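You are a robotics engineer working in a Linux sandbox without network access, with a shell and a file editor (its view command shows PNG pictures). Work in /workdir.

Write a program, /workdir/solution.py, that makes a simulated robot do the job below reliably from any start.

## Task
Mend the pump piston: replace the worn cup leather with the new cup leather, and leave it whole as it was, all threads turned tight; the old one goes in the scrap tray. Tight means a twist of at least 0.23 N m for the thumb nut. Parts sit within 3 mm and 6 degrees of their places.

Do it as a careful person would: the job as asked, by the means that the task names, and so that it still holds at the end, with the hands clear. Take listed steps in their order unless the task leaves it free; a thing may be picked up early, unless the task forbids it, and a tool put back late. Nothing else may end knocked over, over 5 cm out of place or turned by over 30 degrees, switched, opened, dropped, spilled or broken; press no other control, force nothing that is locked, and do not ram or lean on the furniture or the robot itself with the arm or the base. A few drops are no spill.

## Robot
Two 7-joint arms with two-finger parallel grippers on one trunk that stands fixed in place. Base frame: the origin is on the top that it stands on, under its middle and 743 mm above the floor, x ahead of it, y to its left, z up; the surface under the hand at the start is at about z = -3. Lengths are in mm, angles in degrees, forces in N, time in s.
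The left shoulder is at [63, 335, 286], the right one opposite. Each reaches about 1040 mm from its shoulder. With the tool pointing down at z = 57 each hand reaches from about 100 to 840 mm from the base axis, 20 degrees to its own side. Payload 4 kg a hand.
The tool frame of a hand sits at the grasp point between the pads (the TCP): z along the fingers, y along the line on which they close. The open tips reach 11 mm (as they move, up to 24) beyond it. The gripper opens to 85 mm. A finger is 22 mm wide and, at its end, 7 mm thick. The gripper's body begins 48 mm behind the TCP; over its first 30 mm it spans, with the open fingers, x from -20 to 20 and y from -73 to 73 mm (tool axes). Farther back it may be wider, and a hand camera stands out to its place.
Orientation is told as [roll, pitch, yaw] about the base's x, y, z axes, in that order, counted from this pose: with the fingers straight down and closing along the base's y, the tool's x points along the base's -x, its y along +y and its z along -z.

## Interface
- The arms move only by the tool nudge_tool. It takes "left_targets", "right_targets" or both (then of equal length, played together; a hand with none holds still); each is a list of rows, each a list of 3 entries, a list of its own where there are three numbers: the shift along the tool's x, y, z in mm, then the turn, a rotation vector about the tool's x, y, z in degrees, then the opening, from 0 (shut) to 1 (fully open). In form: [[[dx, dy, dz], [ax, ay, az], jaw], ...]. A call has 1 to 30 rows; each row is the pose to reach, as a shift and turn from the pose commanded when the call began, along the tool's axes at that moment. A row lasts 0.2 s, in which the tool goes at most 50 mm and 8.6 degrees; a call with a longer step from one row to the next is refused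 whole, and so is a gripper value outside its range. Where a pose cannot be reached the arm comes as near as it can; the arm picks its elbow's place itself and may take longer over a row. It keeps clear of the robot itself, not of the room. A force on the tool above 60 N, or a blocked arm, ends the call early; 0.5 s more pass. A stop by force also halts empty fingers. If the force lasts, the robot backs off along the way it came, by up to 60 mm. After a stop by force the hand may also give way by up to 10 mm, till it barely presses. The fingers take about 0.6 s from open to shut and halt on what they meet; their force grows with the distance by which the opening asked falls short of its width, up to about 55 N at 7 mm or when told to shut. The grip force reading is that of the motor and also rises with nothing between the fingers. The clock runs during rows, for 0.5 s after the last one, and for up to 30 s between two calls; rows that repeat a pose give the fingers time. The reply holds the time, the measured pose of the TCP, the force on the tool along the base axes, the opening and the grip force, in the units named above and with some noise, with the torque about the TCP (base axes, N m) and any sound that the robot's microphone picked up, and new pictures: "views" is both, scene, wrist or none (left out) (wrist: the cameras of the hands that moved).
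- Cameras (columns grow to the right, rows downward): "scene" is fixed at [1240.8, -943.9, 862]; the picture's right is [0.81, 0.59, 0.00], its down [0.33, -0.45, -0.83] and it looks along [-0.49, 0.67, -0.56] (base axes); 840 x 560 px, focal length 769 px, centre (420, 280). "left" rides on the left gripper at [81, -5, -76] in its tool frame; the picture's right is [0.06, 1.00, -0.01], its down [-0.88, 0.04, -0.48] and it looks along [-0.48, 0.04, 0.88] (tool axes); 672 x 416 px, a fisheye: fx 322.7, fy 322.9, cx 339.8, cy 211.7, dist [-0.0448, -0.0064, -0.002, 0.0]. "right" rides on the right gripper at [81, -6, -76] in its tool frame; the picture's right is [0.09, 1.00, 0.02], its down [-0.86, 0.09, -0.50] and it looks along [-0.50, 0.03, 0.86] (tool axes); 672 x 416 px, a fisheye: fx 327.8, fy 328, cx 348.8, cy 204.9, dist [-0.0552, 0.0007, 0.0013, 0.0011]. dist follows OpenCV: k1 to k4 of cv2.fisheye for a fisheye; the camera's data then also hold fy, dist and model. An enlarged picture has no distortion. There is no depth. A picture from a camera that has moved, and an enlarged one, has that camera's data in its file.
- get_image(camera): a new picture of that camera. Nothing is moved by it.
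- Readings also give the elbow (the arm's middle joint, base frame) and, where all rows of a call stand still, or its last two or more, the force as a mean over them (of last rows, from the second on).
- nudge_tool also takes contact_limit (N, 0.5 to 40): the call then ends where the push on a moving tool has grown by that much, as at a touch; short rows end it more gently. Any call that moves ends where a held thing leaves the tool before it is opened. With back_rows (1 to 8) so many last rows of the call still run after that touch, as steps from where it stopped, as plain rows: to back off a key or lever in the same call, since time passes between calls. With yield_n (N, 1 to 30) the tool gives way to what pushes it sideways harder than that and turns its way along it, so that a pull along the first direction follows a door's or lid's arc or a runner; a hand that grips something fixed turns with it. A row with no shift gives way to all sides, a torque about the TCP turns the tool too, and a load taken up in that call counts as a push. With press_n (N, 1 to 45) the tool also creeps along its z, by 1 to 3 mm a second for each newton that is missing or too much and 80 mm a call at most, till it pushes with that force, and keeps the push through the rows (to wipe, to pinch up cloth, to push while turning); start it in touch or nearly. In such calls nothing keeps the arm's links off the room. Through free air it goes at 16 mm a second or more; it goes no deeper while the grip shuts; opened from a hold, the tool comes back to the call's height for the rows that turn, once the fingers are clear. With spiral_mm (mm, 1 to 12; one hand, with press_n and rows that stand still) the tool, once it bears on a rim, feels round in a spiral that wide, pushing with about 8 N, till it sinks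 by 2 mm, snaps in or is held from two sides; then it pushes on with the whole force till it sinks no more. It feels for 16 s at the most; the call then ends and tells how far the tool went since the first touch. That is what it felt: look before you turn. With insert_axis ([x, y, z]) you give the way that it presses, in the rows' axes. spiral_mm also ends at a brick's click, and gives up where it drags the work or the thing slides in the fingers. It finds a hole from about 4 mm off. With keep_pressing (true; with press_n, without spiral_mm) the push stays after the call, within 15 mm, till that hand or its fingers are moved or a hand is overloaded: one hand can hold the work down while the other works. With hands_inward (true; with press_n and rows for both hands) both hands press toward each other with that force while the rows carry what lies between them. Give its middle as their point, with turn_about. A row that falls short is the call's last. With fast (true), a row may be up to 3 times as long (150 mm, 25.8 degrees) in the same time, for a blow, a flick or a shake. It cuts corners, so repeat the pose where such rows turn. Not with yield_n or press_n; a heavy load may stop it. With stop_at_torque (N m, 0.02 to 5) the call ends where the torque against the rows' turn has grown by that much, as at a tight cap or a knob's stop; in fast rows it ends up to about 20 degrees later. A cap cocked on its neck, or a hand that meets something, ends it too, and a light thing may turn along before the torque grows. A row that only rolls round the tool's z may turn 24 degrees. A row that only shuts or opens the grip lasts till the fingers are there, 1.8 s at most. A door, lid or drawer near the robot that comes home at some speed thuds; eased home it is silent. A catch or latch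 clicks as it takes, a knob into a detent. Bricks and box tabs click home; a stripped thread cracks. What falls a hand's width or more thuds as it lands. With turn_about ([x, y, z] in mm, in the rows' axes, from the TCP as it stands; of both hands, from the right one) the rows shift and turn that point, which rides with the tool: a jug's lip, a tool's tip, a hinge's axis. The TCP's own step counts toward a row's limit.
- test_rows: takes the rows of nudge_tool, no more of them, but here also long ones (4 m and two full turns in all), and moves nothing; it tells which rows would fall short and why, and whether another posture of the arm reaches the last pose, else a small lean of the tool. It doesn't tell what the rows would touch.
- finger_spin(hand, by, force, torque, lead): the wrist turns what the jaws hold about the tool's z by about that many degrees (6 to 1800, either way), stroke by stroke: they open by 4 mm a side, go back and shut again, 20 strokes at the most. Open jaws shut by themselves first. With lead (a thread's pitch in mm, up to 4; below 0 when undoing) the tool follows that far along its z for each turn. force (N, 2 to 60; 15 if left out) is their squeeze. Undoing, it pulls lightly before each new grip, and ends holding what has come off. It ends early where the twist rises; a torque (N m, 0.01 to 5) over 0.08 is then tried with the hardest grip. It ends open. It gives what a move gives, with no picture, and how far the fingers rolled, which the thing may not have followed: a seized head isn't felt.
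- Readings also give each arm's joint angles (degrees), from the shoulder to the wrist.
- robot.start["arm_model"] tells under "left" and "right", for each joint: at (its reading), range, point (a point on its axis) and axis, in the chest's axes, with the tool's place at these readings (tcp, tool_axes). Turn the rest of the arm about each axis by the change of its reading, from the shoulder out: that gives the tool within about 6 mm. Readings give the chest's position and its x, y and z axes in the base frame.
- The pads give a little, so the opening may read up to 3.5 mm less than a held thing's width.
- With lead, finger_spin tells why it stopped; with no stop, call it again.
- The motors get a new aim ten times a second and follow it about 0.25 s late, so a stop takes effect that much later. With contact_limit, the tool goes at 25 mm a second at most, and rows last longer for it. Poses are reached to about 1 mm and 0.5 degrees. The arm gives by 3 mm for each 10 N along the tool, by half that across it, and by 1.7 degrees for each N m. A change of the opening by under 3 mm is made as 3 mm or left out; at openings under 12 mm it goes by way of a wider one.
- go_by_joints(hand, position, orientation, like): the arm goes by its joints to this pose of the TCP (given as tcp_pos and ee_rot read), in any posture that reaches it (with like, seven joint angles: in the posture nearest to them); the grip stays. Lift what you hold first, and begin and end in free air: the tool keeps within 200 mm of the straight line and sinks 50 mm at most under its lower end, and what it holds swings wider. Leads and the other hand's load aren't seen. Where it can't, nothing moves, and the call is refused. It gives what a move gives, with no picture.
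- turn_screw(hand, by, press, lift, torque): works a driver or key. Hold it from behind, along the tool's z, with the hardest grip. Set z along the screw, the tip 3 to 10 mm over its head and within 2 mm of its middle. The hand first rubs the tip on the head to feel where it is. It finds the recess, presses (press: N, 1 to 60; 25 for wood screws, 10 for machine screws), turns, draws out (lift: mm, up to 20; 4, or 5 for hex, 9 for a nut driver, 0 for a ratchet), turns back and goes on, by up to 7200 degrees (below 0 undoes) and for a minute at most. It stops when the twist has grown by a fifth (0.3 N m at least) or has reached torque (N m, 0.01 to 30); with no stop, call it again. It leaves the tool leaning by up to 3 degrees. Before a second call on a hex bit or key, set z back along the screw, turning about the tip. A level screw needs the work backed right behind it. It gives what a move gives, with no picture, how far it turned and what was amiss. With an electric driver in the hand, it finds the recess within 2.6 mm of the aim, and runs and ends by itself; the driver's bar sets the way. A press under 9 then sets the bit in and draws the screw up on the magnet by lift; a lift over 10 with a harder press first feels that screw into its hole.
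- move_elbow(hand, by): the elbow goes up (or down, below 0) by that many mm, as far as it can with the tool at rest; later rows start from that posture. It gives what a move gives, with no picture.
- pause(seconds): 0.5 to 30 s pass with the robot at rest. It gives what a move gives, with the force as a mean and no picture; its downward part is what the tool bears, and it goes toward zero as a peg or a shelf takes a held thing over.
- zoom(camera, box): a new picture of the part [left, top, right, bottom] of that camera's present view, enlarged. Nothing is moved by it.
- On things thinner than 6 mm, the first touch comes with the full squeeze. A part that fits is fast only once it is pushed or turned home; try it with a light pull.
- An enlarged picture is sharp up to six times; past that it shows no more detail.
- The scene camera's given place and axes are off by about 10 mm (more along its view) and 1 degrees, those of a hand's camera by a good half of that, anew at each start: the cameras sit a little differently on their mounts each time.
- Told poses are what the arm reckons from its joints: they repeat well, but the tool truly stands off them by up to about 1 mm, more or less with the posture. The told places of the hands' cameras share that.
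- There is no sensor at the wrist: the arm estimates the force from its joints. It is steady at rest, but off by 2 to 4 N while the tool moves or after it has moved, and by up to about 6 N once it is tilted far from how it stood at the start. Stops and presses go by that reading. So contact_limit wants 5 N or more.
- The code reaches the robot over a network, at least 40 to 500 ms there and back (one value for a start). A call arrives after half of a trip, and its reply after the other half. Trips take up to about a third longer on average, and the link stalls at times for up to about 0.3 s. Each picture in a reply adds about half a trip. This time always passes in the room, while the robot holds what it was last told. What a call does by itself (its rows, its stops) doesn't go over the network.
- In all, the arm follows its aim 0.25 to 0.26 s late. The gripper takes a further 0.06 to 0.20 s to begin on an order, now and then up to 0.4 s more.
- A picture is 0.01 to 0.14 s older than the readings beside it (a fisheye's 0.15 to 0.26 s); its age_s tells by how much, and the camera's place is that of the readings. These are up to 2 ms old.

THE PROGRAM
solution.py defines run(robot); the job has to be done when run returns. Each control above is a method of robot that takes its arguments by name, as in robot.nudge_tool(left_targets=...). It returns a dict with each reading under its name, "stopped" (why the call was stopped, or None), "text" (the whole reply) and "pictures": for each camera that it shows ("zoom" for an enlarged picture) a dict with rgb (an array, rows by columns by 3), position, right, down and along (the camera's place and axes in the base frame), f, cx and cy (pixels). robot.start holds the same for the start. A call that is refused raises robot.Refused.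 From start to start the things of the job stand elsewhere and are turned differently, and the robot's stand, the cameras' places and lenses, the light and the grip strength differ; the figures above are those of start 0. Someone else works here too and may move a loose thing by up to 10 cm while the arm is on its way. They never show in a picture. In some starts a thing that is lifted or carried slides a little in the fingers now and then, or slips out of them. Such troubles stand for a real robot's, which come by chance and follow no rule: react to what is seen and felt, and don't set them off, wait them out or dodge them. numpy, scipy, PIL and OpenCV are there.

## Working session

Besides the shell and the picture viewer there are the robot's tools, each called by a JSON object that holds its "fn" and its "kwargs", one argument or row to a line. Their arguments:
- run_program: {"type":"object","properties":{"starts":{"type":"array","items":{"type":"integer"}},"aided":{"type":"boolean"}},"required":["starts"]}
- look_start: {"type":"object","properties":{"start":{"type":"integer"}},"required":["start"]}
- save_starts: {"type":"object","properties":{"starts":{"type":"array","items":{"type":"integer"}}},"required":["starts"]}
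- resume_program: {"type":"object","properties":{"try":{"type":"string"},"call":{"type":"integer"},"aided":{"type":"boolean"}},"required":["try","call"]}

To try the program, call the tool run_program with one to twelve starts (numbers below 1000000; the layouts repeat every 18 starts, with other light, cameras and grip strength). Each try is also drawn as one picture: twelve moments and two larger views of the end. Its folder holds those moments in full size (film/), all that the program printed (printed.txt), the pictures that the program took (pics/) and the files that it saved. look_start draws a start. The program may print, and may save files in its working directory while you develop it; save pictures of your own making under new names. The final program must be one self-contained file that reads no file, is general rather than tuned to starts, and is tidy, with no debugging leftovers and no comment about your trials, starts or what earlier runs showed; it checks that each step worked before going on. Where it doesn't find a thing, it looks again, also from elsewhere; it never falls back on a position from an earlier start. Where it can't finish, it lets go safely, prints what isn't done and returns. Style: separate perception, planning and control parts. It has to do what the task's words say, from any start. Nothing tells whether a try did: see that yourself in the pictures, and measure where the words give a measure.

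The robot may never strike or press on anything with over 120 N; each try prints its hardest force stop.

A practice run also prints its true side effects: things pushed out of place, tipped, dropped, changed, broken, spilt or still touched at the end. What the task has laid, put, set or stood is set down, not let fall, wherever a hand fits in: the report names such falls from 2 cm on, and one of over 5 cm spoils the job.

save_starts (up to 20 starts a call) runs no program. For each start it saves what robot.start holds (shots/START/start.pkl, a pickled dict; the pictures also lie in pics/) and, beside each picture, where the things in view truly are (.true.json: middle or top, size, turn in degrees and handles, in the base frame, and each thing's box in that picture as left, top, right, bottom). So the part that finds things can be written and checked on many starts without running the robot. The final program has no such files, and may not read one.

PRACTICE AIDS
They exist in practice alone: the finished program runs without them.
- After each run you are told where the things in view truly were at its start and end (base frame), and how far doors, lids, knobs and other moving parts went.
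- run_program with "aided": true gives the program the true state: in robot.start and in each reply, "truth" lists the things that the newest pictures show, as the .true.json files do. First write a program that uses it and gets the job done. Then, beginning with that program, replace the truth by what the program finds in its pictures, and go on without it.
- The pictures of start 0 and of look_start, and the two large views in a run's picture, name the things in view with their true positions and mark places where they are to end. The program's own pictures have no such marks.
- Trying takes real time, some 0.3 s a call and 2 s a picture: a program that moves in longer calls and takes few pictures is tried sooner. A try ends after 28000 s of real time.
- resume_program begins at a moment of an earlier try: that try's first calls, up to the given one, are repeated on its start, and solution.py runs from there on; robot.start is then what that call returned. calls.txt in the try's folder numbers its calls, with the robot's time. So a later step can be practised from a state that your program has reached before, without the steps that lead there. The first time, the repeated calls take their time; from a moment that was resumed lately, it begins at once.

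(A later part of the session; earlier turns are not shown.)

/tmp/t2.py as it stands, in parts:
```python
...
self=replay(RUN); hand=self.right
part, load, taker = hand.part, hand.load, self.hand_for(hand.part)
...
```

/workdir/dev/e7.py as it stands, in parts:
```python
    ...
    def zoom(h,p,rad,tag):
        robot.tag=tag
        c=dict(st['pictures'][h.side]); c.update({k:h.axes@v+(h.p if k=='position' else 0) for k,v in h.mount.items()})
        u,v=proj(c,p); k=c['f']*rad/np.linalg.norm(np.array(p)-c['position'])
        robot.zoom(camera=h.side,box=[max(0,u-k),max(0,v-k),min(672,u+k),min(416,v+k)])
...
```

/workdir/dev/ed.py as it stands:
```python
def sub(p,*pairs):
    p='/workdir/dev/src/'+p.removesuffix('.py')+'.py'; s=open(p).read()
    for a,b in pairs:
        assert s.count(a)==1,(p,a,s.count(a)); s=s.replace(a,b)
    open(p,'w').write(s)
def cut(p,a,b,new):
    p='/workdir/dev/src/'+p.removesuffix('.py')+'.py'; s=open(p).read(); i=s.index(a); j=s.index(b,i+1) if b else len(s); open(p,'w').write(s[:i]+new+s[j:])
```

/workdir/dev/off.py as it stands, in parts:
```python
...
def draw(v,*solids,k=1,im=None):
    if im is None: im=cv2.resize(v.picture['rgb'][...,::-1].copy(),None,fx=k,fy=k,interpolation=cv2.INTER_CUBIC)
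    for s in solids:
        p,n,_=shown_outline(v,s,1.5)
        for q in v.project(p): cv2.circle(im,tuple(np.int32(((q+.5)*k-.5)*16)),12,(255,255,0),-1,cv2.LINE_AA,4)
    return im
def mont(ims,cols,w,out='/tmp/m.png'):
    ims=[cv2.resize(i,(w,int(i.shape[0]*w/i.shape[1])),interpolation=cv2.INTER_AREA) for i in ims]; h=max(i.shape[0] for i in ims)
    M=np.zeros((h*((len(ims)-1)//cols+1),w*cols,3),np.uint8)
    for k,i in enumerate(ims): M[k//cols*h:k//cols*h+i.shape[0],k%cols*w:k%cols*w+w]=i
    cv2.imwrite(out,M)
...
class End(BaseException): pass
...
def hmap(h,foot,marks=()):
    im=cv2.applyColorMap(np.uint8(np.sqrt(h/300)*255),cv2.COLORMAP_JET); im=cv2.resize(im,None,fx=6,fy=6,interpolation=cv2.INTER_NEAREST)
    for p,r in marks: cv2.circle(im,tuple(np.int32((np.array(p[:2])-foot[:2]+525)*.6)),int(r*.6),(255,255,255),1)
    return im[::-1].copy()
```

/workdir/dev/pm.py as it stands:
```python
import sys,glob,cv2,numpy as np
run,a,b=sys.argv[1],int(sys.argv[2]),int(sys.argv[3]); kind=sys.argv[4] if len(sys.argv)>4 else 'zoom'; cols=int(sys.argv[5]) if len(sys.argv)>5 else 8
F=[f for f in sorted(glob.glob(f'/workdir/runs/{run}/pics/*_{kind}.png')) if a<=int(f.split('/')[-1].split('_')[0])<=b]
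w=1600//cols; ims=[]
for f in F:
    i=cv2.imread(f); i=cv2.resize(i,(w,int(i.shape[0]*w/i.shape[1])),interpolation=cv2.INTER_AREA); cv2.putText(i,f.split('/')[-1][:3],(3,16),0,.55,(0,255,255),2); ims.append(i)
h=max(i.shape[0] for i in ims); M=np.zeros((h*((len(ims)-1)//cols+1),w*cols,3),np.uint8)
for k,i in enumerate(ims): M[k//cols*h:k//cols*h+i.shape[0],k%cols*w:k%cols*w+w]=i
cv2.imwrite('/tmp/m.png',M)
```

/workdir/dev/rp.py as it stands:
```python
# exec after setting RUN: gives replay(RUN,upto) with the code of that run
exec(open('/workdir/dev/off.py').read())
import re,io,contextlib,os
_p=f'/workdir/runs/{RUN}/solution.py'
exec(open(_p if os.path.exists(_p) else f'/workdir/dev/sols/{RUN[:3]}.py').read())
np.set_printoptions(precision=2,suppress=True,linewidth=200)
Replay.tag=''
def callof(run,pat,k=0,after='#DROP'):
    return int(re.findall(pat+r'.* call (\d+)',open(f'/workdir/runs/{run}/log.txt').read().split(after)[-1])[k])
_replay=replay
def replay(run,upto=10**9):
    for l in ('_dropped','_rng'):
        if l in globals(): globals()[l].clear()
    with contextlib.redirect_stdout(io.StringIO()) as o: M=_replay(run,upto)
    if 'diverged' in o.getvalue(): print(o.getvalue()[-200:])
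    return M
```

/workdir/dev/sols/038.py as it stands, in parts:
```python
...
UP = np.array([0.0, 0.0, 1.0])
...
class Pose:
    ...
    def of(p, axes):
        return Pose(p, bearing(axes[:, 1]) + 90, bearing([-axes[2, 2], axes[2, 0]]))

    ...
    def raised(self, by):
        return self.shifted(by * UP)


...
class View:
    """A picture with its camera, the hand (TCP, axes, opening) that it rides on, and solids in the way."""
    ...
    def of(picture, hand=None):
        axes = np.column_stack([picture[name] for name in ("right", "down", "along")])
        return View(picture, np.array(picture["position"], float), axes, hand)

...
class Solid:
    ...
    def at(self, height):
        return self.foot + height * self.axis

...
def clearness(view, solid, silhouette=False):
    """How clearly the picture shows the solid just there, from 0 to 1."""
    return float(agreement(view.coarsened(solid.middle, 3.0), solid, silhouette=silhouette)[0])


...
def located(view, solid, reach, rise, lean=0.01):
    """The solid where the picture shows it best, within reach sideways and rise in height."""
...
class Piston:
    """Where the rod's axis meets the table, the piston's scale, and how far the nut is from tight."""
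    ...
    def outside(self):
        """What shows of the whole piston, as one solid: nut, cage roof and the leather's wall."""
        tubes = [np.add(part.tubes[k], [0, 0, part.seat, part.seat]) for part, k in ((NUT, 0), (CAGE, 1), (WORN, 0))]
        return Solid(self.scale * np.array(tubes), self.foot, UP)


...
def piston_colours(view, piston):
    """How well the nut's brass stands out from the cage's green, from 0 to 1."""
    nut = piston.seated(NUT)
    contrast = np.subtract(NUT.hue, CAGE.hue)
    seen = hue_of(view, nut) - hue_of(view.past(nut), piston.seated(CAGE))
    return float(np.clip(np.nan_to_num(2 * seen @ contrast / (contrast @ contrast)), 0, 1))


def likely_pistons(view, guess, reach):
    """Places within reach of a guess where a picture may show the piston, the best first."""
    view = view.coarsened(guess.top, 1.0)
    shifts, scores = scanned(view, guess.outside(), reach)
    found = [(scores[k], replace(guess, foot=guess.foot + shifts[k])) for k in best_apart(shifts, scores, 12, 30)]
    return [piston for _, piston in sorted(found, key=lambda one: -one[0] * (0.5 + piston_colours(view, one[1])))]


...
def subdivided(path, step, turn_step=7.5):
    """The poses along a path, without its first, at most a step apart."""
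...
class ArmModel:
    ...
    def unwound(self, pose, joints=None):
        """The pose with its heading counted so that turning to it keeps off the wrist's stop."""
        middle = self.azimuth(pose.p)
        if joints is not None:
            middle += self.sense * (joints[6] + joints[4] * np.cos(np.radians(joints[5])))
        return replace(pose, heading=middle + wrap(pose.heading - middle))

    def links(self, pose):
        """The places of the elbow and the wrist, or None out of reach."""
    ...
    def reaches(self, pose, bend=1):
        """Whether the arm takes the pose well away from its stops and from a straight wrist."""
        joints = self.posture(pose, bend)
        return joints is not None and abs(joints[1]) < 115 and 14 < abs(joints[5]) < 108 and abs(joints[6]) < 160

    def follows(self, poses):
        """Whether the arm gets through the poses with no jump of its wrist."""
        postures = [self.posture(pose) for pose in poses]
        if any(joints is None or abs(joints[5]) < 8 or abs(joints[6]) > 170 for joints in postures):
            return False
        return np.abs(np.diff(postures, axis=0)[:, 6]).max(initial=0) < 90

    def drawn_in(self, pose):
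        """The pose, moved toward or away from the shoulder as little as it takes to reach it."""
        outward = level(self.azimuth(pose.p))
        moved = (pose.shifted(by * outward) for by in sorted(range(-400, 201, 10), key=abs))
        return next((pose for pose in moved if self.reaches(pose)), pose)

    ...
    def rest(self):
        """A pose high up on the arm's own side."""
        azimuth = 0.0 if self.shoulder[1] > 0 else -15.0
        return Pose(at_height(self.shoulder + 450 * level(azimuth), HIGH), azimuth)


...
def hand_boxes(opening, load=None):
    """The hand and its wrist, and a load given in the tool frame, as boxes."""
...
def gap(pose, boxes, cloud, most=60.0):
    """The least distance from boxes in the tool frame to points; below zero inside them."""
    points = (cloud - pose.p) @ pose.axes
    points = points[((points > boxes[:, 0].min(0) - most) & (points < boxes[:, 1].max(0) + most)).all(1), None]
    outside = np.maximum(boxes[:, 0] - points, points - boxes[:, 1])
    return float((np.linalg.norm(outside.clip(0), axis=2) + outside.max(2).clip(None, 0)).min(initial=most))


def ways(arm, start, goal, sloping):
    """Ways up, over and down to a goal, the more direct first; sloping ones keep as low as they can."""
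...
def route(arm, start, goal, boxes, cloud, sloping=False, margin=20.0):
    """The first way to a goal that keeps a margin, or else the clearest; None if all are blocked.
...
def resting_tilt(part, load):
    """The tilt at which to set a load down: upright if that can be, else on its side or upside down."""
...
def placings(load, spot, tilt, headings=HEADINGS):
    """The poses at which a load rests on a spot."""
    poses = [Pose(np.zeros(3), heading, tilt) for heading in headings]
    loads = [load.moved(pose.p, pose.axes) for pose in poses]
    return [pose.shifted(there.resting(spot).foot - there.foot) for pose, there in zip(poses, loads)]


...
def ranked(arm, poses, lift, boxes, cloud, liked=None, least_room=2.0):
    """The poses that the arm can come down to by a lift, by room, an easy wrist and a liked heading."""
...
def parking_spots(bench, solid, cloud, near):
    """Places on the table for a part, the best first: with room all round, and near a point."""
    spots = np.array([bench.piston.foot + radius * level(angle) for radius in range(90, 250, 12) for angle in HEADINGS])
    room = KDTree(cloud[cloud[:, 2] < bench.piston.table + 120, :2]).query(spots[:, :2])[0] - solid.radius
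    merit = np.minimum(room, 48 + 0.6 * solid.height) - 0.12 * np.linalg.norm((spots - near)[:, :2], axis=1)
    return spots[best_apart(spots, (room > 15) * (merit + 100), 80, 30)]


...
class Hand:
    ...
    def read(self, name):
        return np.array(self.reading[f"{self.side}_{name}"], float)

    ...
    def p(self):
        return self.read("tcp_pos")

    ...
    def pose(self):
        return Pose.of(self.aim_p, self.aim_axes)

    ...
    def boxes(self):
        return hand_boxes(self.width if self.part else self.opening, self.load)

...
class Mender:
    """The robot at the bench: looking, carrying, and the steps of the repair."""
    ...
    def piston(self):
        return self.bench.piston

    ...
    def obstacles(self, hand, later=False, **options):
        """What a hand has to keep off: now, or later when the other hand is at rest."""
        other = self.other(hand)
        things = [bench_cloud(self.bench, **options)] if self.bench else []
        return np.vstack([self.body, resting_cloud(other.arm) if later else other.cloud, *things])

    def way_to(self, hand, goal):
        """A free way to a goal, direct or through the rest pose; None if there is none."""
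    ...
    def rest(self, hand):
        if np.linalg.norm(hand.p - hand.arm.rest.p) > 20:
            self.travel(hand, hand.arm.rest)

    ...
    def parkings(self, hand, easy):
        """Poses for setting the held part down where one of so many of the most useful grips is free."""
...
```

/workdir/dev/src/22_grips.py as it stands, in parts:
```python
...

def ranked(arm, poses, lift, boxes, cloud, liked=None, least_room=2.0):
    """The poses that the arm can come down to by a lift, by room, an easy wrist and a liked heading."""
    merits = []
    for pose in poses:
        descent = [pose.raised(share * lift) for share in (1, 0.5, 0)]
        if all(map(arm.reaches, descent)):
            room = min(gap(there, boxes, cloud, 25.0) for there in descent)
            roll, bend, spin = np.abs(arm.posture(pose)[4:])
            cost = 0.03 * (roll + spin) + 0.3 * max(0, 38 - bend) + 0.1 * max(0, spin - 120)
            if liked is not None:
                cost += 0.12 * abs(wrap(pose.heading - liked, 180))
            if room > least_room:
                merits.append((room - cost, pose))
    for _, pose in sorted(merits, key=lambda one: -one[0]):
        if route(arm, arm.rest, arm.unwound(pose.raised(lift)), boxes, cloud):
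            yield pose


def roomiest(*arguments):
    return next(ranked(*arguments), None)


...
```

```bash
cd /workdir && sed -n '/#> grip valve cage call 143/,$p' runs/038_start48/log.txt | sed -n 5,32p | cut -c1-125; cat > /tmp/r48.py <<'E'
RUN='038_start48'
exec(open('/workdir/dev/rp.py').read())
n=callof(RUN,'#> park valve cage')
class Stop(BaseException): pass
_p=Mender.park
def park(self,hand):
    if self.robot.n>=n: raise End()
    _p(self,hand)
Mender.park=park
M=replay(RUN); h=M.main
cloud=M.obstacles(h); print('at',h.p,h.pose.heading,'gap',gap(h.pose,h.boxes,cloud), h.load.foot,h.load.axis)
S=parking_spots(M.bench,h.load,cloud,h.p); print(len(S),S[:8])
for spot in S[:6]:
    poses=placings(h.load,spot,resting_tilt(h.part,h.load)); R=list(ranked(h.arm,poses,25,h.boxes,cloud,h.pose.heading))
    print(spot,len(R),[bool(M.way_to(h,p.raised(25))) for p in R[:5]])
cv2.imwrite('/tmp/m.png',hmap(M.bench.heights,M.piston.foot,[(s,10) for s in S]))
E
python /tmp/r48.py
```

```text
  nudge_ 364.7 450 r [582.8, -34.4, 129.8] [-0.1, 0.0, -99.9] F [1.7, 3.4, 0.6] T 0.32 w 38.3 0.1 j [20, 50, -20, 65, 16, 68,
  nudge_ 366.1 453 r [582.9, -34.4, 130.0] [-0.2, 0.0, -99.9] F [1.6, 3.09, 0.55] T 0.26 w 21.3 60.3 j [20, 50, -20, 65, 16, 
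  nudge_ 368.9 460 r [583.3, -33.8, 114.7] [-0.1, -0.1, -99.9] F [1.1, 4.2, 1.8] T 0.0 w 21.3 60.6 j [20, 51, -20, 66, 17, 66
  nudge_ 372.1 464 r [582.6, -34.4, 205.2] [-0.1, 0.0, -99.9] F [2.2, 1.9, -1.4] T 0.08 w 21.3 60.2 j [20, 46, -21, 58, 15, 7
#> park valve cage call 150 cpu 85
#! valve cage: there is no free spot on the table
#> free_hands  call 150 cpu 809
  nudge_ 403.1 1603 r [582.7, -34.5, 205.5] [-0.1, 0.0, -99.9] F [1.9, 1.4, -1.6] T 0.07 w 21.3 60.6 j [20, 46, -21, 58, 15, 
#> park valve cage call 151 cpu 809
  nudge_ 438.9 2562 r [583.1, -33.8, 114.4] [-0.1, -0.1, -99.9] F [1.2, 1.9, 0.7] T 0.19 w 21.3 60.8 j [20, 51, -19, 66, 16, 
  nudge_ 440.1 2564 r [583.0, -33.8, 114.3] [-0.1, -0.1, -99.9] F [1.19, 1.99, 0.37] T 0.19 w 31.6 0.1 j [20, 51, -19, 66, 16
  nudge_ 441.3 2565 r [583.0, -34.2, 158.7] [-0.1, -0.1, -99.9] F [-1.5, 2.2, 2.7] T 0.18 w 31.6 0.0 j [20, 48, -20, 63, 16, 
#> find valve cage call 154 cpu 1469
#> seen_on_rod valve cage call 154 cpu 1469
  nudge_ 445.1 2567 r [583.3, -34.6, 158.9] [0.0, -0.1, -150.6] F [1.45, 1.81, 0.8] T 0.1 w 49.7 0.0 j [26, 47, -8, 63, 6, 70
#  part_in valve cage OK [-0.4  0.5  0.2] clear 0.74 hue -0.05 -0.25 lean 0
#< seen_on_rod valve cage True [582.8 -34.4  38.1] err [ 0.8 -0.4  0.7] yaw 4.0 tilt 0/0 [-0.4  0.5  0.2]
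#> grip valve cage call 156 cpu 1470
  nudge_ 448.2 2571 r [582.7, -34.6, 206.0] [0.0, 0.2, -140.1] F [0.96, 1.72, 1.23] T 0.01 w 37.5 0.1 j [25, 45, -10, 59, 8, 
  nudge_ 449.6 2572 r [583.2, -34.5, 140.1] [0.0, 0.2, -140.2] F [0.8, 2.3, 1.9] T 0.18 w 37.5 0.1 j [25, 48, -10, 65, 8, 68,
  nudge_ 451.6 2573 r [583.1, -34.3, 114.9] [0.0, 0.2, -140.1] F [-0.1, 2.7, 2.5] T 0.13 w 37.5 0.1 j [25, 50, -10, 67, 8, 64
  nudge_ 453.1 2577 r [583.1, -34.3, 115.1] [0.1, 0.2, -140.1] F [-0.12, 2.46, 2.34] T 0.1 w 21.9 61.0 j [25, 50, -10, 67, 8,
  nudge_ 456.3 2582 r [582.5, -34.2, 205.8] [0.0, 0.2, -140.1] F [2.7, 1.8, -1.0] T 0.06 w 21.9 60.7 j [25, 45, -10, 59, 8, 7
#> park valve cage call 161 cpu 1470
#! valve cage: there is no free spot on the table
#> free_hands  call 161 cpu 2198
  nudge_ 487.3 3635 r [582.5, -34.3, 205.7] [0.0, 0.2, -140.1] F [3.1, 1.6, -1.1] T 0.05 w 21.9 60.9 j [25, 45, -10, 59, 8, 7
#> park valve cage call 162 cpu 2198
at [582.6 -34.4 205.2] 80.04374998304375 gap 20.6681221405925 [ 0.05  0.   76.53] [ 0.  0. -1.]
80 [[ 702.76  107.58    0.1 ]
 [ 725.69   84.65    0.1 ]
 [ 757.98  -98.52    0.1 ]
 [ 725.9   135.16    0.1 ]
 [ 544.65 -253.53    0.1 ]
 [ 775.46 -145.91    0.1 ]
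 [ 349.2   -34.91    0.1 ]
 [ 519.59 -209.69    0.1 ]]
[702.76 107.58   0.1 ] 0 []
[725.69  84.65   0.1 ] 0 []
[757.98 -98.52   0.1 ] 0 []
[725.9  135.16   0.1 ] 0 []
[ 544.65 -253.53    0.1 ] 0 []
[ 775.46 -145.91    0.1 ] 0 []
```

```bash
cd /workdir && cat >> /tmp/r48.py <<'E'
pickle.dump(dict(arm=h.arm.__dict__,boxes=h.boxes,cloud=cloud,S=S,load=(h.load.tubes,h.load.foot,h.load.axis),p=h.p,heading=h.pose.heading),open('/tmp/r48.pkl','wb'))
arm=h.arm; print('rest',arm.rest.p,gap(arm.rest,h.boxes,cloud),gap(arm.rest,hand_boxes(30),cloud))
for spot in S[:3]:
    poses=placings(h.load,spot,0)
    print([ (int(p.heading),round(gap(p,h.boxes,cloud,25)),arm.reaches(p)) for p in poses[::4]])
    g=arm.unwound(poses[18].raised(25))
    for way in list(ways(arm,arm.rest,g,False))[:3]:
        low=g.p[2]+30
        way=[pose if pose.p[2] < low and arm.links(pose) else arm.drawn_in(pose) for pose in subdivided([arm.rest,*way,g],30.,15.)]
        print(arm.follows(way),[round(gap(p,h.boxes,cloud,20)) for p in way])
E
python /tmp/r48.py | tail -13 | cut -c1-200
```

```text
rest [ 494.67 -446.37  370.  ] -0.9030933519154445 46.46215590312768
[(-180, 25, False), (-140, 25, False), (-100, 25, False), (-60, 25, False), (-20, 25, False), (20, 25, False), (60, 25, False), (100, 25, False), (140, 25, False)]
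True [-1, -1, -1, -1, -1, -1, -1, 5, 20, 20, 20, 20, 20, 20, 20, 20, 20, 20, 20, 20, 20, 20, 20, 20, 20, 20, 20, 20, 20, 20, 20, 20, 20, 20, 20, 20]
True [-6, -6, -6, -6, -6, -6, -7, -6, 5, 20, 20, 20, 20, 20, 20, 20, 20, 20, 20, 20, 20, 20, 20, 20, 20, 20, 20, 20, 20, 20, 20, 20, 20, 20, 20, 20]
True [-1, -3, -4, -6, -6, -7, -6, 5, 20, 20, 20, 20, 20, 20, 20, 20, 20, 20, 20, 20, 20, 20, 20, 20, 20, 20, 20, 20, 20, 20, 20, 20, 20, 20, 20]
[(-180, 25, False), (-140, 25, False), (-100, 25, False), (-60, 25, False), (-20, 25, False), (20, 25, False), (60, 25, False), (100, 25, False), (140, 25, False)]
True [-1, -1, -1, -1, -1, -1, -1, -1, 17, 20, 20, 20, 20, 20, 20, 20, 20, 20, 20, 20, 20, 20, 20, 20, 20, 20, 20, 20, 20, 20, 20, 20, 20, 20]
True [-6, -6, -6, -6, -7, -6, -6, -5, -1, 17, 20, 20, 20, 20, 20, 20, 20, 20, 20, 20, 20, 20, 20, 20, 20, 20, 20, 20, 20, 20, 20, 20, 20, 20]
True [-1, -3, -4, -6, -6, -6, -5, -1, 17, 20, 20, 20, 20, 20, 20, 20, 20, 20, 20, 20, 20, 20, 20, 20, 20, 20, 20, 20, 20, 20, 20, 20, 20]
[(-180, 25, False), (-140, 25, False), (-100, 25, False), (-60, 25, False), (-20, 25, False), (20, 25, False), (60, 25, False), (100, 25, False), (140, 25, False)]
True [-1, -1, -1, -1, -1, -1, -1, -1, 9, 20, 20, 20, 20, 20, 20, 20, 20, 20, 20, 20, 20, 20, 20, 20, 20, 20, 20, 20]
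True [-6, -6, -6, -5, -7, -6, -7, -5, -5, 9, 20, 20, 20, 20, 20, 20, 20, 20, 20, 20, 20, 20, 20, 20, 20, 20, 20, 20]
True [-1, -3, -5, -7, -6, -7, -5, -5, 9, 20, 20, 20, 20, 20, 20, 20, 20, 20, 20, 20, 20, 20, 20, 20, 20, 20, 20]
```

View /tmp/m.png

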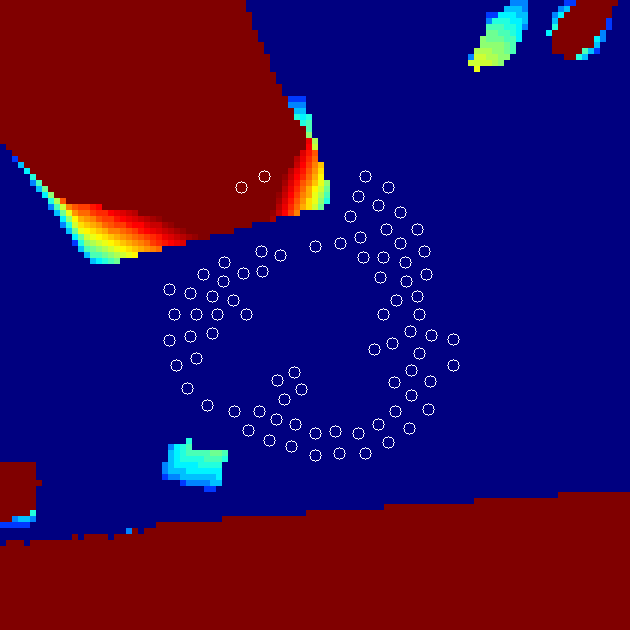

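```bash
cd /workdir && python - <<'E'
exec(open('dev/ed.py').read())
sub('22_grips',('''    for _, pose in sorted(merits, key=lambda one: -one[0]):
        if route(arm, arm.rest, arm.unwound(pose.raised(lift)), boxes, cloud):
''','''    without_load = boxes[:len(hand_boxes(0))]
    for _, pose in sorted(merits, key=lambda one: -one[0]):
        if route(arm, arm.rest, arm.unwound(pose.raised(lift)), without_load, cloud):
'''))
E
cat > /tmp/r48.py <<'E'
RUN='038_start48'
exec(open('/workdir/dev/rp.py').read())
n=callof(RUN,'#> park valve cage')
_p=Mender.park
def park(self,hand):
    if self.robot.n>=n: raise End()
    _p(self,hand)
Mender.park=park
M=replay(RUN); h=M.main
s=open('/workdir/dev/src/22_grips.py').read(); exec(s[s.index('def ranked'):s.index('def roomiest')])
t=time.time(); p=next(M.parkings(h,1)); print(p,time.time()-t)
E
python /tmp/r48.py; for s in 44 46 50 52 53 54 55; do python - <<E
import re
L=[(m[1],int(m[2])) for m in re.finditer(r'#> (.*) call \d+ cpu (\d+)',open('runs/038_start$s/log.txt').read())]
print($s,[(a[0],b[1]-a[1]) for a,b in zip(L,L[1:]) if b[1]-a[1]>25 and 'look_at' not in a[0]][:8])
E
done
```

```text
Pose(p=array([ 544.64, -253.58,   76.63]), heading=np.float64(80.0), tilt=0.0) 0.34530043601989746
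44 []
46 []
50 []
52 []
53 []
54 []
55 []
```

```bash
cd /workdir && cat dev/src/*.py > solution.py && awk 'length>120' solution.py; python - <<'E'
import ast,re
s=open('/workdir/solution.py').read(); t=ast.parse(s)
names=[n.name for n in ast.walk(t) if isinstance(n,(ast.FunctionDef,ast.ClassDef))]+[x.id for n in t.body if isinstance(n,ast.Assign) for tg in n.targets for x in ast.walk(tg) if isinstance(x,ast.Name)]
print([n for n in names if len(re.findall(r'\b%s\b'%n,s))<2], len(s.splitlines()))
E
cp solution.py dev/clean_039.py
```

```text
[] 2029
```

{"fn": "run_program", "kwargs": {
  "starts": [124,125,126,127,128,129,130,131,132,133,134,135]
}}

```text
start 124: the program ran to its end; ended at 1077 s after 387 calls; force stops 0; side effects: none; picture: runs/039_start124/film.png
truly, at the start (base frame, mm): new cup leather middle [577.0, -303.0, 7.0], turned -97.0 degrees; brass follower middle [560.0, -149.0, 41.0], turned 0.0 degrees; valve rubber middle [560.0, -149.0, 57.0], turned 0.0 degrees; valve weight middle [560.0, -149.0, 67.0], turned 0.0 degrees; valve cage middle [560.0, -149.0, 65.0], turned 0.0 degrees; thumb nut middle [560.0, -149.0, 104.0], turned -115.0 degrees; worn cup leather middle [560.0, -149.0, 34.0], turned 0.0 degrees; scrap tray top [858.0, -140.0, 2.0], turned 19.0 degrees; pump piston leaflet middle [530.0, 70.0, 142.0], turned -12.0 degrees; firebrick middle [360.0, -346.0, 10.0], turned 34.0 degrees
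truly, at the end (base frame, mm): new cup leather middle [560.0, -149.0, 34.0], turned 115.0 degrees; brass follower middle [560.0, -149.0, 41.0], turned -100.0 degrees; valve rubber middle [560.0, -149.0, 57.0], turned 138.0 degrees; valve weight middle [560.0, -149.0, 67.0], turned -74.0 degrees; valve cage middle [560.0, -149.0, 65.0], turned -89.0 degrees; thumb nut middle [560.0, -149.0, 102.0], turned -24.0 degrees; worn cup leather middle [860.0, -139.0, 11.0], turned -51.0 degrees; scrap tray top [858.0, -140.0, 2.0], turned 19.0 degrees; pump piston leaflet middle [530.0, 70.0, 142.0], turned -12.0 degrees; firebrick middle [360.0, -346.0, 10.0], turned 34.0 degrees
valve rubber: the valve rubber slipped out of the fingers
valve cage: it is not turned as it was
The piston is mended.

start 125: the program ran to its end; ended at 994 s after 369 calls; force stops 0; side effects: none; picture: runs/039_start125/film.png
truly, at the start (base frame, mm): new cup leather middle [383.0, -14.0, 7.0], turned 39.0 degrees; brass follower middle [402.0, -124.0, 44.0], turned -4.0 degrees; valve rubber middle [402.0, -124.0, 60.0], turned -4.0 degrees; valve weight middle [402.0, -124.0, 71.0], turned -4.0 degrees; valve cage middle [402.0, -124.0, 69.0], turned -4.0 degrees; thumb nut middle [402.0, -124.0, 108.0], turned -4.0 degrees; worn cup leather middle [402.0, -124.0, 36.0], turned -4.0 degrees; scrap tray top [707.0, -112.0, 3.0], turned 7.0 degrees; pump piston leaflet middle [342.0, 230.0, 122.0], turned 7.0 degrees; firebrick middle [191.0, -313.0, 10.0], turned -28.0 degrees
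truly, at the end (base frame, mm): new cup leather middle [402.0, -124.0, 36.0], turned -161.0 degrees; brass follower middle [403.0, -124.0, 44.0], turned 121.0 degrees; valve rubber middle [402.0, -124.0, 60.0], turned 75.0 degrees; valve weight middle [402.0, -124.0, 71.0], turned -80.0 degrees; valve cage middle [402.0, -124.0, 69.0], turned -4.0 degrees; thumb nut middle [402.0, -124.0, 108.0], turned 111.0 degrees; worn cup leather middle [709.0, -111.0, 12.0], turned -45.0 degrees; scrap tray top [707.0, -112.0, 3.0], turned 7.0 degrees; pump piston leaflet middle [342.0, 230.0, 122.0], turned 7.0 degrees; tallow crock middle [709.0, 295.0, 28.0], turned 45.0 degrees
brass follower: the brass follower slipped out of the fingers
brass follower: the brass follower slipped out of the fingers
The piston is mended.

start 126: the program ran to its end; ended at 965 s after 377 calls; force stops 0; side effects: none; picture: runs/039_start126/film.png
truly, at the start (base frame, mm): new cup leather middle [551.0, 51.0, 5.0], turned -109.0 degrees; brass follower middle [589.0, -119.0, 39.0], turned -5.0 degrees; valve rubber middle [589.0, -119.0, 54.0], turned -5.0 degrees; valve weight middle [589.0, -119.0, 64.0], turned -5.0 degrees; valve cage middle [589.0, -119.0, 62.0], turned -5.0 degrees; thumb nut middle [589.0, -119.0, 99.0], turned -5.0 degrees; worn cup leather middle [589.0, -119.0, 32.0], turned -5.0 degrees; scrap tray top [878.0, -144.0, 0.0], turned 3.0 degrees; pump piston leaflet middle [517.0, 223.0, 139.0], turned -7.0 degrees; firebrick middle [342.0, -280.0, 8.0], turned -23.0 degrees
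truly, at the end (base frame, mm): new cup leather middle [589.0, -119.0, 32.0], turned -127.0 degrees; brass follower middle [589.0, -119.0, 39.0], turned 73.0 degrees; valve rubber middle [589.0, -118.0, 54.0], turned 91.0 degrees; valve weight middle [590.0, -119.0, 64.0], turned -71.0 degrees; valve cage middle [590.0, -119.0, 62.0], turned -96.0 degrees; thumb nut middle [589.0, -119.0, 99.0], turned 52.0 degrees; worn cup leather middle [881.0, -145.0, 9.0], turned -60.0 degrees; scrap tray top [878.0, -144.0, 0.0], turned 3.0 degrees; pump piston leaflet middle [517.0, 223.0, 139.0], turned -7.0 degrees; firebrick middle [342.0, -280.0, 8.0], turned -23.0 degrees
valve weight: the valve weight slipped out of the fingers
The piston is mended.

start 127: the program ran to its end; ended at 980 s after 375 calls; force stops 0; side effects: none; picture: runs/039_start127/film.png
truly, at the start (base frame, mm): new cup leather middle [456.0, -209.0, 0.0], turned -123.0 degrees; brass follower middle [498.0, -113.0, 35.0], turned -6.0 degrees; valve rubber middle [498.0, -113.0, 51.0], turned -6.0 degrees; valve weight middle [498.0, -113.0, 62.0], turned -6.0 degrees; valve cage middle [498.0, -113.0, 60.0], turned -6.0 degrees; thumb nut middle [498.0, -113.0, 100.0], turned 100.0 degrees; worn cup leather middle [498.0, -113.0, 28.0], turned -6.0 degrees; scrap tray top [800.0, -106.0, -5.0], turned 3.0 degrees; pump piston leaflet middle [493.0, 215.0, 131.0], turned -17.0 degrees; firebrick middle [341.0, -296.0, 2.0], turned -49.0 degrees
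truly, at the end (base frame, mm): new cup leather middle [498.0, -112.0, 28.0], turned 86.0 degrees; brass follower middle [498.0, -113.0, 35.0], turned 92.0 degrees; valve rubber middle [498.0, -112.0, 51.0], turned 94.0 degrees; valve weight middle [497.0, -113.0, 62.0], turned 79.0 degrees; valve cage middle [498.0, -112.0, 60.0], turned -6.0 degrees; thumb nut middle [498.0, -113.0, 98.0], turned -32.0 degrees; worn cup leather middle [801.0, -108.0, 4.0], turned -45.0 degrees; scrap tray top [800.0, -106.0, -5.0], turned 3.0 degrees; pump piston leaflet middle [493.0, 215.0, 131.0], turned -17.0 degrees; firebrick middle [341.0, -296.0, 2.0], turned -49.0 degrees
new cup leather: the new cup leather slipped out of the fingers
The piston is mended.

start 128: the program ran to its end; ended at 841 s after 344 calls; force stops 0; side effects: none; picture: runs/039_start128/film.png
truly, at the start (base frame, mm): new cup leather middle [596.0, 9.0, 3.0], turned 48.0 degrees; brass follower middle [557.0, -72.0, 40.0], turned 6.0 degrees; valve rubber middle [557.0, -72.0, 56.0], turned 6.0 degrees; valve weight middle [557.0, -72.0, 67.0], turned 6.0 degrees; valve cage middle [557.0, -72.0, 64.0], turned 6.0 degrees; thumb nut middle [557.0, -72.0, 106.0], turned 31.0 degrees; worn cup leather middle [557.0, -72.0, 32.0], turned 6.0 degrees; scrap tray top [842.0, -25.0, -1.0], turned -3.0 degrees; pump piston leaflet middle [473.0, 214.0, 125.0], turned 2.0 degrees; firebrick middle [406.0, -310.0, 6.0], turned 43.0 degrees
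truly, at the end (base frame, mm): new cup leather middle [557.0, -72.0, 32.0], turned 18.0 degrees; brass follower middle [557.0, -72.0, 39.0], turned 89.0 degrees; valve rubber middle [557.0, -72.0, 56.0], turned 76.0 degrees; valve weight middle [557.0, -72.0, 66.0], turned -74.0 degrees; valve cage middle [557.0, -72.0, 64.0], turned -83.0 degrees; thumb nut middle [557.0, -72.0, 103.0], turned -5.0 degrees; worn cup leather middle [844.0, -25.0, 7.0], turned -44.0 degrees; scrap tray top [842.0, -25.0, -1.0], turned -3.0 degrees; pump piston leaflet middle [473.0, 214.0, 125.0], turned 2.0 degrees; firebrick middle [406.0, -310.0, 6.0], turned 43.0 degrees; tallow crock middle [774.0, 399.0, 26.0], turned -2.0 degrees
valve rubber: the fingers closed to 32 mm instead of 37
The piston is mended.

start 129: the program ran to its end; ended at 864 s after 337 calls; force stops 0; side effects: none; picture: runs/039_start129/film.png
truly, at the start (base frame, mm): new cup leather middle [456.0, 5.0, 3.0], turned -131.0 degrees; brass follower middle [348.0, -98.0, 40.0], turned -5.0 degrees; valve rubber middle [348.0, -98.0, 57.0], turned -5.0 degrees; valve weight middle [348.0, -98.0, 68.0], turned -5.0 degrees; valve cage middle [348.0, -98.0, 66.0], turned -5.0 degrees; thumb nut middle [348.0, -98.0, 106.0], turned -5.0 degrees; worn cup leather middle [348.0, -98.0, 32.0], turned -5.0 degrees; scrap tray top [591.0, -106.0, -2.0], turned -82.0 degrees; pump piston leaflet middle [386.0, 211.0, 125.0], turned 12.0 degrees; scrap tray middle [591.0, -106.0, 8.0], turned -82.0 degrees; firebrick middle [209.0, -239.0, 5.0], turned 32.0 degrees; tallow crock middle [656.0, 362.0, 24.0], turned -33.0 degrees
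truly, at the end (base frame, mm): new cup leather middle [347.0, -98.0, 32.0], turned -161.0 degrees; brass follower middle [348.0, -97.0, 40.0], turned -114.0 degrees; valve rubber middle [348.0, -98.0, 57.0], turned -65.0 degrees; valve weight middle [348.0, -97.0, 68.0], turned 105.0 degrees; valve cage middle [348.0, -98.0, 66.0], turned 84.0 degrees; thumb nut middle [348.0, -98.0, 106.0], turned 112.0 degrees; worn cup leather middle [592.0, -104.0, 7.0], turned -15.0 degrees; scrap tray top [591.0, -106.0, -2.0], turned -82.0 degrees; pump piston leaflet middle [386.0, 211.0, 125.0], turned 12.0 degrees; tallow crock middle [656.0, 362.0, 24.0], turned -33.0 degrees; pump barrel middle [808.0, 330.0, 75.0], turned 40.0 degrees
The piston is mended.

start 130: the program ran to its end; ended at 925 s after 342 calls; force stops 0; side effects: none; picture: runs/039_start130/film.png
truly, at the start (base frame, mm): new cup leather middle [571.0, -133.0, 4.0], turned 28.0 degrees; brass follower middle [434.0, -141.0, 38.0], turned 1.0 degrees; valve rubber middle [434.0, -141.0, 53.0], turned 1.0 degrees; valve cage middle [434.0, -141.0, 62.0], turned 1.0 degrees; thumb nut middle [434.0, -141.0, 99.0], turned -143.0 degrees; worn cup leather middle [434.0, -141.0, 31.0], turned 1.0 degrees; scrap tray top [745.0, -93.0, 0.0], turned 17.0 degrees; pump piston leaflet middle [409.0, 114.0, 131.0], turned -1.0 degrees; firebrick middle [211.0, -367.0, 7.0], turned 50.0 degrees; tallow crock middle [693.0, 252.0, 28.0], turned 53.0 degrees; scrap tray middle [745.0, -93.0, 9.0], turned 17.0 degrees
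truly, at the end (base frame, mm): new cup leather middle [434.0, -141.0, 31.0], turned 48.0 degrees; brass follower middle [434.0, -141.0, 38.0], turned -30.0 degrees; valve rubber middle [435.0, -141.0, 53.0], turned 111.0 degrees; valve cage middle [434.0, -140.0, 62.0], turned 92.0 degrees; thumb nut middle [434.0, -141.0, 98.0], turned 0.0 degrees; worn cup leather middle [745.0, -93.0, 8.0], turned -28.0 degrees; scrap tray top [745.0, -93.0, 0.0], turned 17.0 degrees; pump piston leaflet middle [409.0, 114.0, 131.0], turned -1.0 degrees; tallow crock middle [693.0, 252.0, 28.0], turned 53.0 degrees
The piston is mended.

start 131: the program ran to its end; ended at 958 s after 359 calls; force stops 0; side effects: none; picture: runs/039_start131/film.png
truly, at the start (base frame, mm): new cup leather middle [405.0, -192.0, 3.0], turned 134.0 degrees; brass follower middle [427.0, -72.0, 37.0], turned 0.0 degrees; valve rubber middle [427.0, -72.0, 52.0], turned 0.0 degrees; valve weight middle [427.0, -72.0, 62.0], turned 0.0 degrees; valve cage middle [427.0, -72.0, 60.0], turned 0.0 degrees; thumb nut middle [427.0, -72.0, 97.0], turned -7.0 degrees; worn cup leather middle [427.0, -72.0, 30.0], turned 0.0 degrees; scrap tray top [719.0, -41.0, -1.0], turned 6.0 degrees; firebrick middle [258.0, -299.0, 6.0], turned 29.0 degrees; pump piston leaflet middle [408.0, 273.0, 136.0], turned 1.0 degrees; scrap tray middle [719.0, -41.0, 7.0], turned 6.0 degrees
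truly, at the end (base frame, mm): new cup leather middle [427.0, -71.0, 30.0], turned -16.0 degrees; brass follower middle [427.0, -71.0, 37.0], turned -100.0 degrees; valve rubber middle [426.0, -71.0, 52.0], turned -26.0 degrees; valve weight middle [427.0, -71.0, 62.0], turned 80.0 degrees; valve cage middle [427.0, -72.0, 60.0], turned 0.0 degrees; thumb nut middle [427.0, -72.0, 96.0], turned -145.0 degrees; worn cup leather middle [718.0, -40.0, 7.0], turned -40.0 degrees; scrap tray top [719.0, -41.0, -1.0], turned 6.0 degrees; pump piston leaflet middle [408.0, 273.0, 136.0], turned 1.0 degrees; tallow crock middle [783.0, 373.0, 26.0], turned 18.0 degrees
brass follower: the brass follower slipped out of the fingers
The piston is mended.

start 132: the program ran to its end; ended at 768 s after 305 calls; force stops 0; side effects: none; picture: runs/039_start132/film.png
truly, at the start (base frame, mm): new cup leather middle [337.0, 26.0, 5.0], turned -64.0 degrees; brass follower middle [440.0, -13.0, 42.0], turned 6.0 degrees; valve rubber middle [440.0, -13.0, 59.0], turned 6.0 degrees; valve weight middle [440.0, -13.0, 70.0], turned 6.0 degrees; valve cage middle [440.0, -13.0, 68.0], turned 6.0 degrees; thumb nut middle [440.0, -13.0, 109.0], turned 157.0 degrees; worn cup leather middle [440.0, -13.0, 34.0], turned 6.0 degrees; scrap tray top [586.0, 77.0, 0.0], turned -131.0 degrees; pump piston leaflet middle [358.0, 234.0, 122.0], turned 5.0 degrees; firebrick middle [302.0, -274.0, 7.0], turned 56.0 degrees; scrap tray middle [586.0, 77.0, 9.0], turned -131.0 degrees
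truly, at the end (base frame, mm): new cup leather middle [440.0, -12.0, 34.0], turned 89.0 degrees; brass follower middle [440.0, -12.0, 42.0], turned 88.0 degrees; valve rubber middle [440.0, -13.0, 59.0], turned -24.0 degrees; valve weight middle [441.0, -13.0, 70.0], turned -84.0 degrees; valve cage middle [441.0, -13.0, 68.0], turned 96.0 degrees; thumb nut middle [440.0, -13.0, 108.0], turned -80.0 degrees; worn cup leather middle [586.0, 79.0, 9.0], turned 5.0 degrees; scrap tray top [587.0, 78.0, 0.0], turned -131.0 degrees; pump piston leaflet middle [358.0, 234.0, 122.0], turned 5.0 degrees; tallow crock middle [653.0, 402.0, 26.0], turned 25.0 degrees; firebrick middle [302.0, -274.0, 7.0], turned 56.0 degrees
The piston is mended.

start 133: the program ran to its end; ended at 161 s after 72 calls; force stops 0; side effects: none; picture: runs/039_start133/film.png
truly, at the start (base frame, mm): new cup leather middle [686.0, -202.0, 6.0], turned 24.0 degrees; brass follower middle [594.0, -41.0, 44.0], turned 6.0 degrees; valve rubber middle [594.0, -41.0, 61.0], turned 6.0 degrees; valve weight middle [594.0, -41.0, 72.0], turned 6.0 degrees; valve cage middle [594.0, -41.0, 70.0], turned 6.0 degrees; thumb nut middle [594.0, -41.0, 113.0], turned 157.0 degrees; worn cup leather middle [594.0, -41.0, 36.0], turned 6.0 degrees; scrap tray top [879.0, 28.0, 1.0], turned 20.0 degrees; pump piston leaflet middle [572.0, 190.0, 121.0], turned 1.0 degrees; firebrick middle [432.0, -188.0, 8.0], turned 18.0 degrees
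truly, at the end (base frame, mm): new cup leather middle [686.0, -202.0, 6.0], turned 24.0 degrees; brass follower middle [594.0, -41.0, 44.0], turned 6.0 degrees; valve rubber middle [594.0, -41.0, 61.0], turned 6.0 degrees; valve weight middle [594.0, -41.0, 72.0], turned 6.0 degrees; valve cage middle [594.0, -41.0, 70.0], turned 6.0 degrees; thumb nut middle [594.0, -41.0, 113.0], turned 157.0 degrees; worn cup leather middle [594.0, -41.0, 36.0], turned 6.0 degrees; scrap tray top [879.0, 28.0, 1.0], turned 20.0 degrees; pump piston leaflet middle [572.0, 190.0, 121.0], turned 1.0 degrees; firebrick middle [432.0, -188.0, 8.0], turned 18.0 degrees
Stopped: the piston is not to be seen. Not done: take off the thumb nut; take off the valve cage; take off the valve weight; take off the valve rubber; take off the brass follower; lay the worn cup leather in the scrap tray; fit the new cup leather; fit the brass follower; fit the valve rubber; fit the valve weight; fit the valve cage; screw the thumb nut tight.

start 134: the program ran to its end; ended at 1060 s after 400 calls; force stops 0; side effects: none; picture: runs/039_start134/film.png
truly, at the start (base frame, mm): new cup leather middle [652.0, -162.0, 1.0], turned -54.0 degrees; brass follower middle [566.0, -57.0, 36.0], turned 1.0 degrees; valve rubber middle [566.0, -57.0, 52.0], turned 1.0 degrees; valve weight middle [566.0, -57.0, 62.0], turned 1.0 degrees; valve cage middle [566.0, -57.0, 60.0], turned 1.0 degrees; thumb nut middle [566.0, -57.0, 98.0], turned 148.0 degrees; worn cup leather middle [566.0, -57.0, 28.0], turned 1.0 degrees; scrap tray top [845.0, -15.0, -4.0], turned 9.0 degrees; pump piston leaflet middle [457.0, 180.0, 121.0], turned 11.0 degrees; firebrick middle [399.0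, -280.0, 3.0], turned 23.0 degrees
truly, at the end (base frame, mm): new cup leather middle [566.0, -57.0, 28.0], turned 156.0 degrees; brass follower middle [566.0, -57.0, 36.0], turned 92.0 degrees; valve rubber middle [567.0, -57.0, 52.0], turned 99.0 degrees; valve weight middle [566.0, -56.0, 62.0], turned -79.0 degrees; valve cage middle [567.0, -57.0, 60.0], turned 90.0 degrees; thumb nut middle [566.0, -57.0, 98.0], turned -45.0 degrees; worn cup leather middle [847.0, -12.0, 5.0], turned -61.0 degrees; scrap tray top [845.0, -15.0, -4.0], turned 9.0 degrees; pump piston leaflet middle [457.0, 180.0, 121.0], turned 11.0 degrees; firebrick middle [399.0, -280.0, 3.0], turned 23.0 degrees
worn cup leather: the worn cup leather slipped out of the fingers
thumb nut: the thumb nut slipped out of the fingers
The piston is mended.

start 135: the program ran to its end; ended at 742 s after 321 calls; force stops 0; side effects: none; picture: runs/039_start135/film.png
truly, at the start (base frame, mm): new cup leather middle [545.0, -238.0, 6.0], turned 89.0 degrees; brass follower middle [556.0, -128.0, 41.0], turned 4.0 degrees; valve rubber middle [556.0, -128.0, 57.0], turned 4.0 degrees; valve weight middle [556.0, -128.0, 67.0], turned 4.0 degrees; valve cage middle [556.0, -128.0, 65.0], turned 4.0 degrees; thumb nut middle [556.0, -128.0, 103.0], turned 123.0 degrees; worn cup leather middle [556.0, -128.0, 34.0], turned 4.0 degrees; scrap tray top [777.0, -82.0, 2.0], turned -37.0 degrees; pump piston leaflet middle [488.0, 177.0, 126.0], turned -10.0 degrees; firebrick middle [347.0, -353.0, 9.0], turned 46.0 degrees; scrap tray middle [777.0, -82.0, 11.0], turned -37.0 degrees
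truly, at the end (base frame, mm): new cup leather middle [556.0, -127.0, 34.0], turned 50.0 degrees; brass follower middle [556.0, -128.0, 41.0], turned 70.0 degrees; valve rubber middle [556.0, -128.0, 57.0], turned 104.0 degrees; valve weight middle [556.0, -128.0, 67.0], turned 84.0 degrees; valve cage middle [556.0, -127.0, 65.0], turned 94.0 degrees; thumb nut middle [556.0, -128.0, 103.0], turned -31.0 degrees; worn cup leather middle [779.0, -79.0, 10.0], turned -48.0 degrees; scrap tray top [777.0, -82.0, 2.0], turned -37.0 degrees; pump piston leaflet middle [488.0, 177.0, 126.0], turned -10.0 degrees; firebrick middle [347.0, -353.0, 9.0], turned 46.0 degrees; tallow crock middle [777.0, 348.0, 30.0], turned -9.0 degrees
The piston is mended.
```

```bash
cd /workdir; ls runs/039_start133/pics | grep png | tr '\n' ' '; python dev/pm.py 039_start133 0 100 zoom 8
```

```text
000_left.png 000_right.png 000_scene.png 008_scene.png 011_right.png 012_zoom.png 015_right.png 016_zoom.png 019_right.png 020_zoom.png 023_right.png 024_zoom.png 028_right.png 029_zoom.png 032_right.png 033_zoom.png 036_right.png 037_zoom.png 043_left.png 044_zoom.png 048_left.png 049_zoom.png 052_left.png 053_zoom.png 057_left.png 058_zoom.png 065_right.png 066_zoom.png 070_right.png 071_zoom.png 073_right.png 074_zoom.png 077_right.png 078_zoom.png 083_right.png 084_zoom.png 089_right.png 090_zoom.png 
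```

View /tmp/m.png

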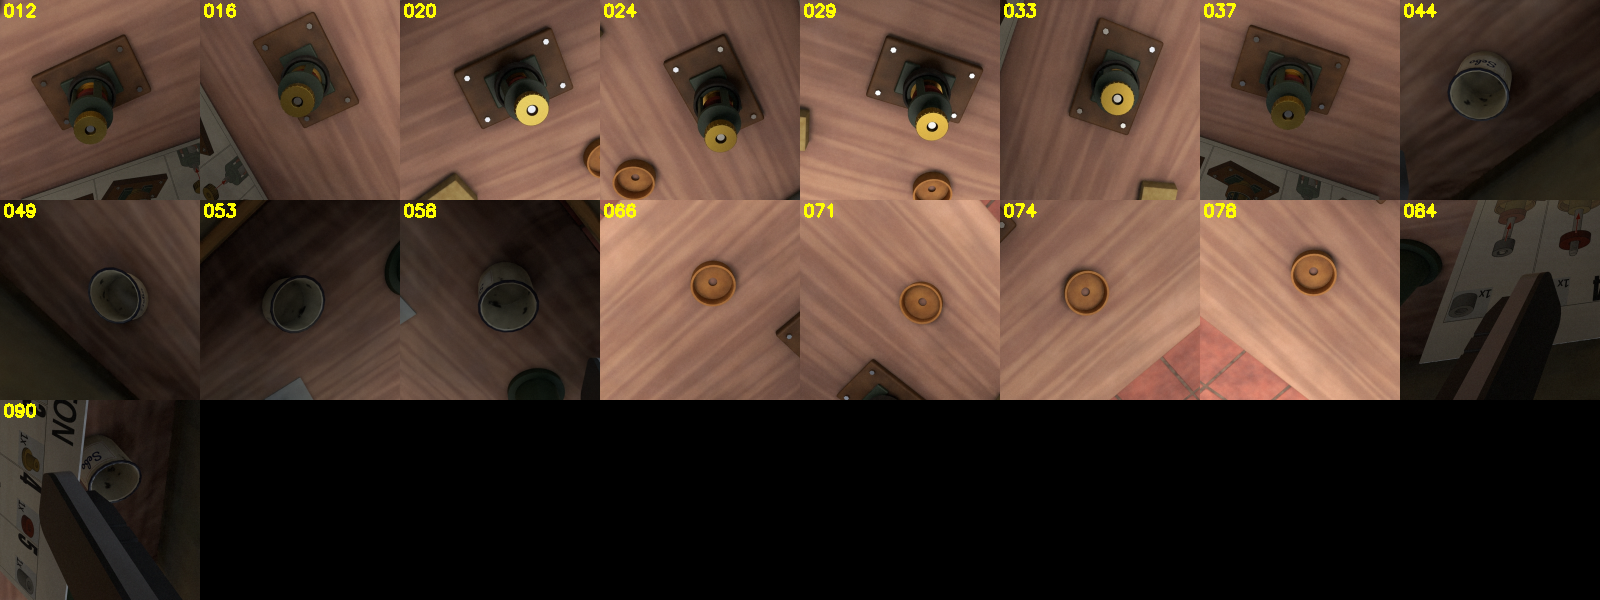

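```bash
cd /workdir && cat runs/039_start133/pics/012_zoom.json | head -c 600; echo; cat > /tmp/p133.py <<'E'
exec(open('/workdir/dev/off.py').read())
def V(f):
    j=json.load(open(f[:-3]+'json')); j['rgb']=cv2.imread(f)[...,::-1].copy(); return View.of(j)
d='/workdir/runs/039_start133/pics/'
G=likely_pistons(V(d+'008_scene.png'),Piston(np.array([400.,0,-3])),550); guess=G[0]; print([g.foot for g in G[:4]])
ims=[]
for f in sorted(glob.glob(d+'*zoom.png'))[:7]:
    v=V(f); out=[]; S=[]
    for p in likely_pistons(v,guess,60)[:2]:
        o=located(v,p.outside(),6,30,lean=1.0); q=replace(p,foot=o.at(o.height)-UP*o.height); S.append(o)
        out.append('%s->%s clear %.2f col %.2f'%(p.foot.round(),q.foot.round(),clearness(v,o),piston_colours(v,q)))
    print(f[-12:],*out); ims.append(draw(v,S[0]))
mont(ims,4,400)
E
python /tmp/p133.py
```

```text
{"position": [513.1, -221.2, 447.5], "right": [-0.946, 0.312, 0.0882], "down": [0.3224, 0.8756, 0.3597], "along": [0.035, 0.3687, -0.9289], "f": 1155.2, "cx": 438.0, "cy": 201.4, "age_s": 0.199}
[array([570.22, -43.7 ,  -3.  ]), array([760., 420.,  -3.]), array([ 686.89, -212.32,   -3.  ]), array([791.71, 372.38,  -3.  ])]
012_zoom.png [591. -29.  -3.]->[586. -40.  20.] clear 0.41 col 1.00 [578. -60.  -3.]->[579. -58.  -5.] clear 0.22 col 0.35
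016_zoom.png [588. -42.  -3.]->[593. -48.  25.] clear 0.48 col 1.00 [566. -91.  -3.]->[559. -86. -32.] clear 0.11 col 0.34
020_zoom.png [599. -53.  -3.]->[599. -41.  27.] clear 0.57 col 1.00 [588. -25.  -3.]->[593. -25.  16.] clear 0.25 col 0.06
024_zoom.png [611. -39.  -3.]->[592. -34.  27.] clear 0.48 col 1.00 [583. -25.  -3.]->[578. -26.  20.] clear 0.29 col 0.00
029_zoom.png [607. -51.  -3.]->[597. -36.  27.] clear 0.49 col 1.00 [ 652. -133.   -3.]->[ 662. -146.  -13.] clear 0.12 col 0.93
033_zoom.png [593. -50.  -3.]->[598. -44.  25.] clear 0.50 col 1.00 [639. -15.  -3.]->[641. -19. -25.] clear 0.21 col 0.00
037_zoom.png [587. -36.  -3.]->[586. -39.   6.] clear 0.44 col 1.00 [599. -65.  -3.]->[601. -70.  18.] clear 0.23 col 0.13
```

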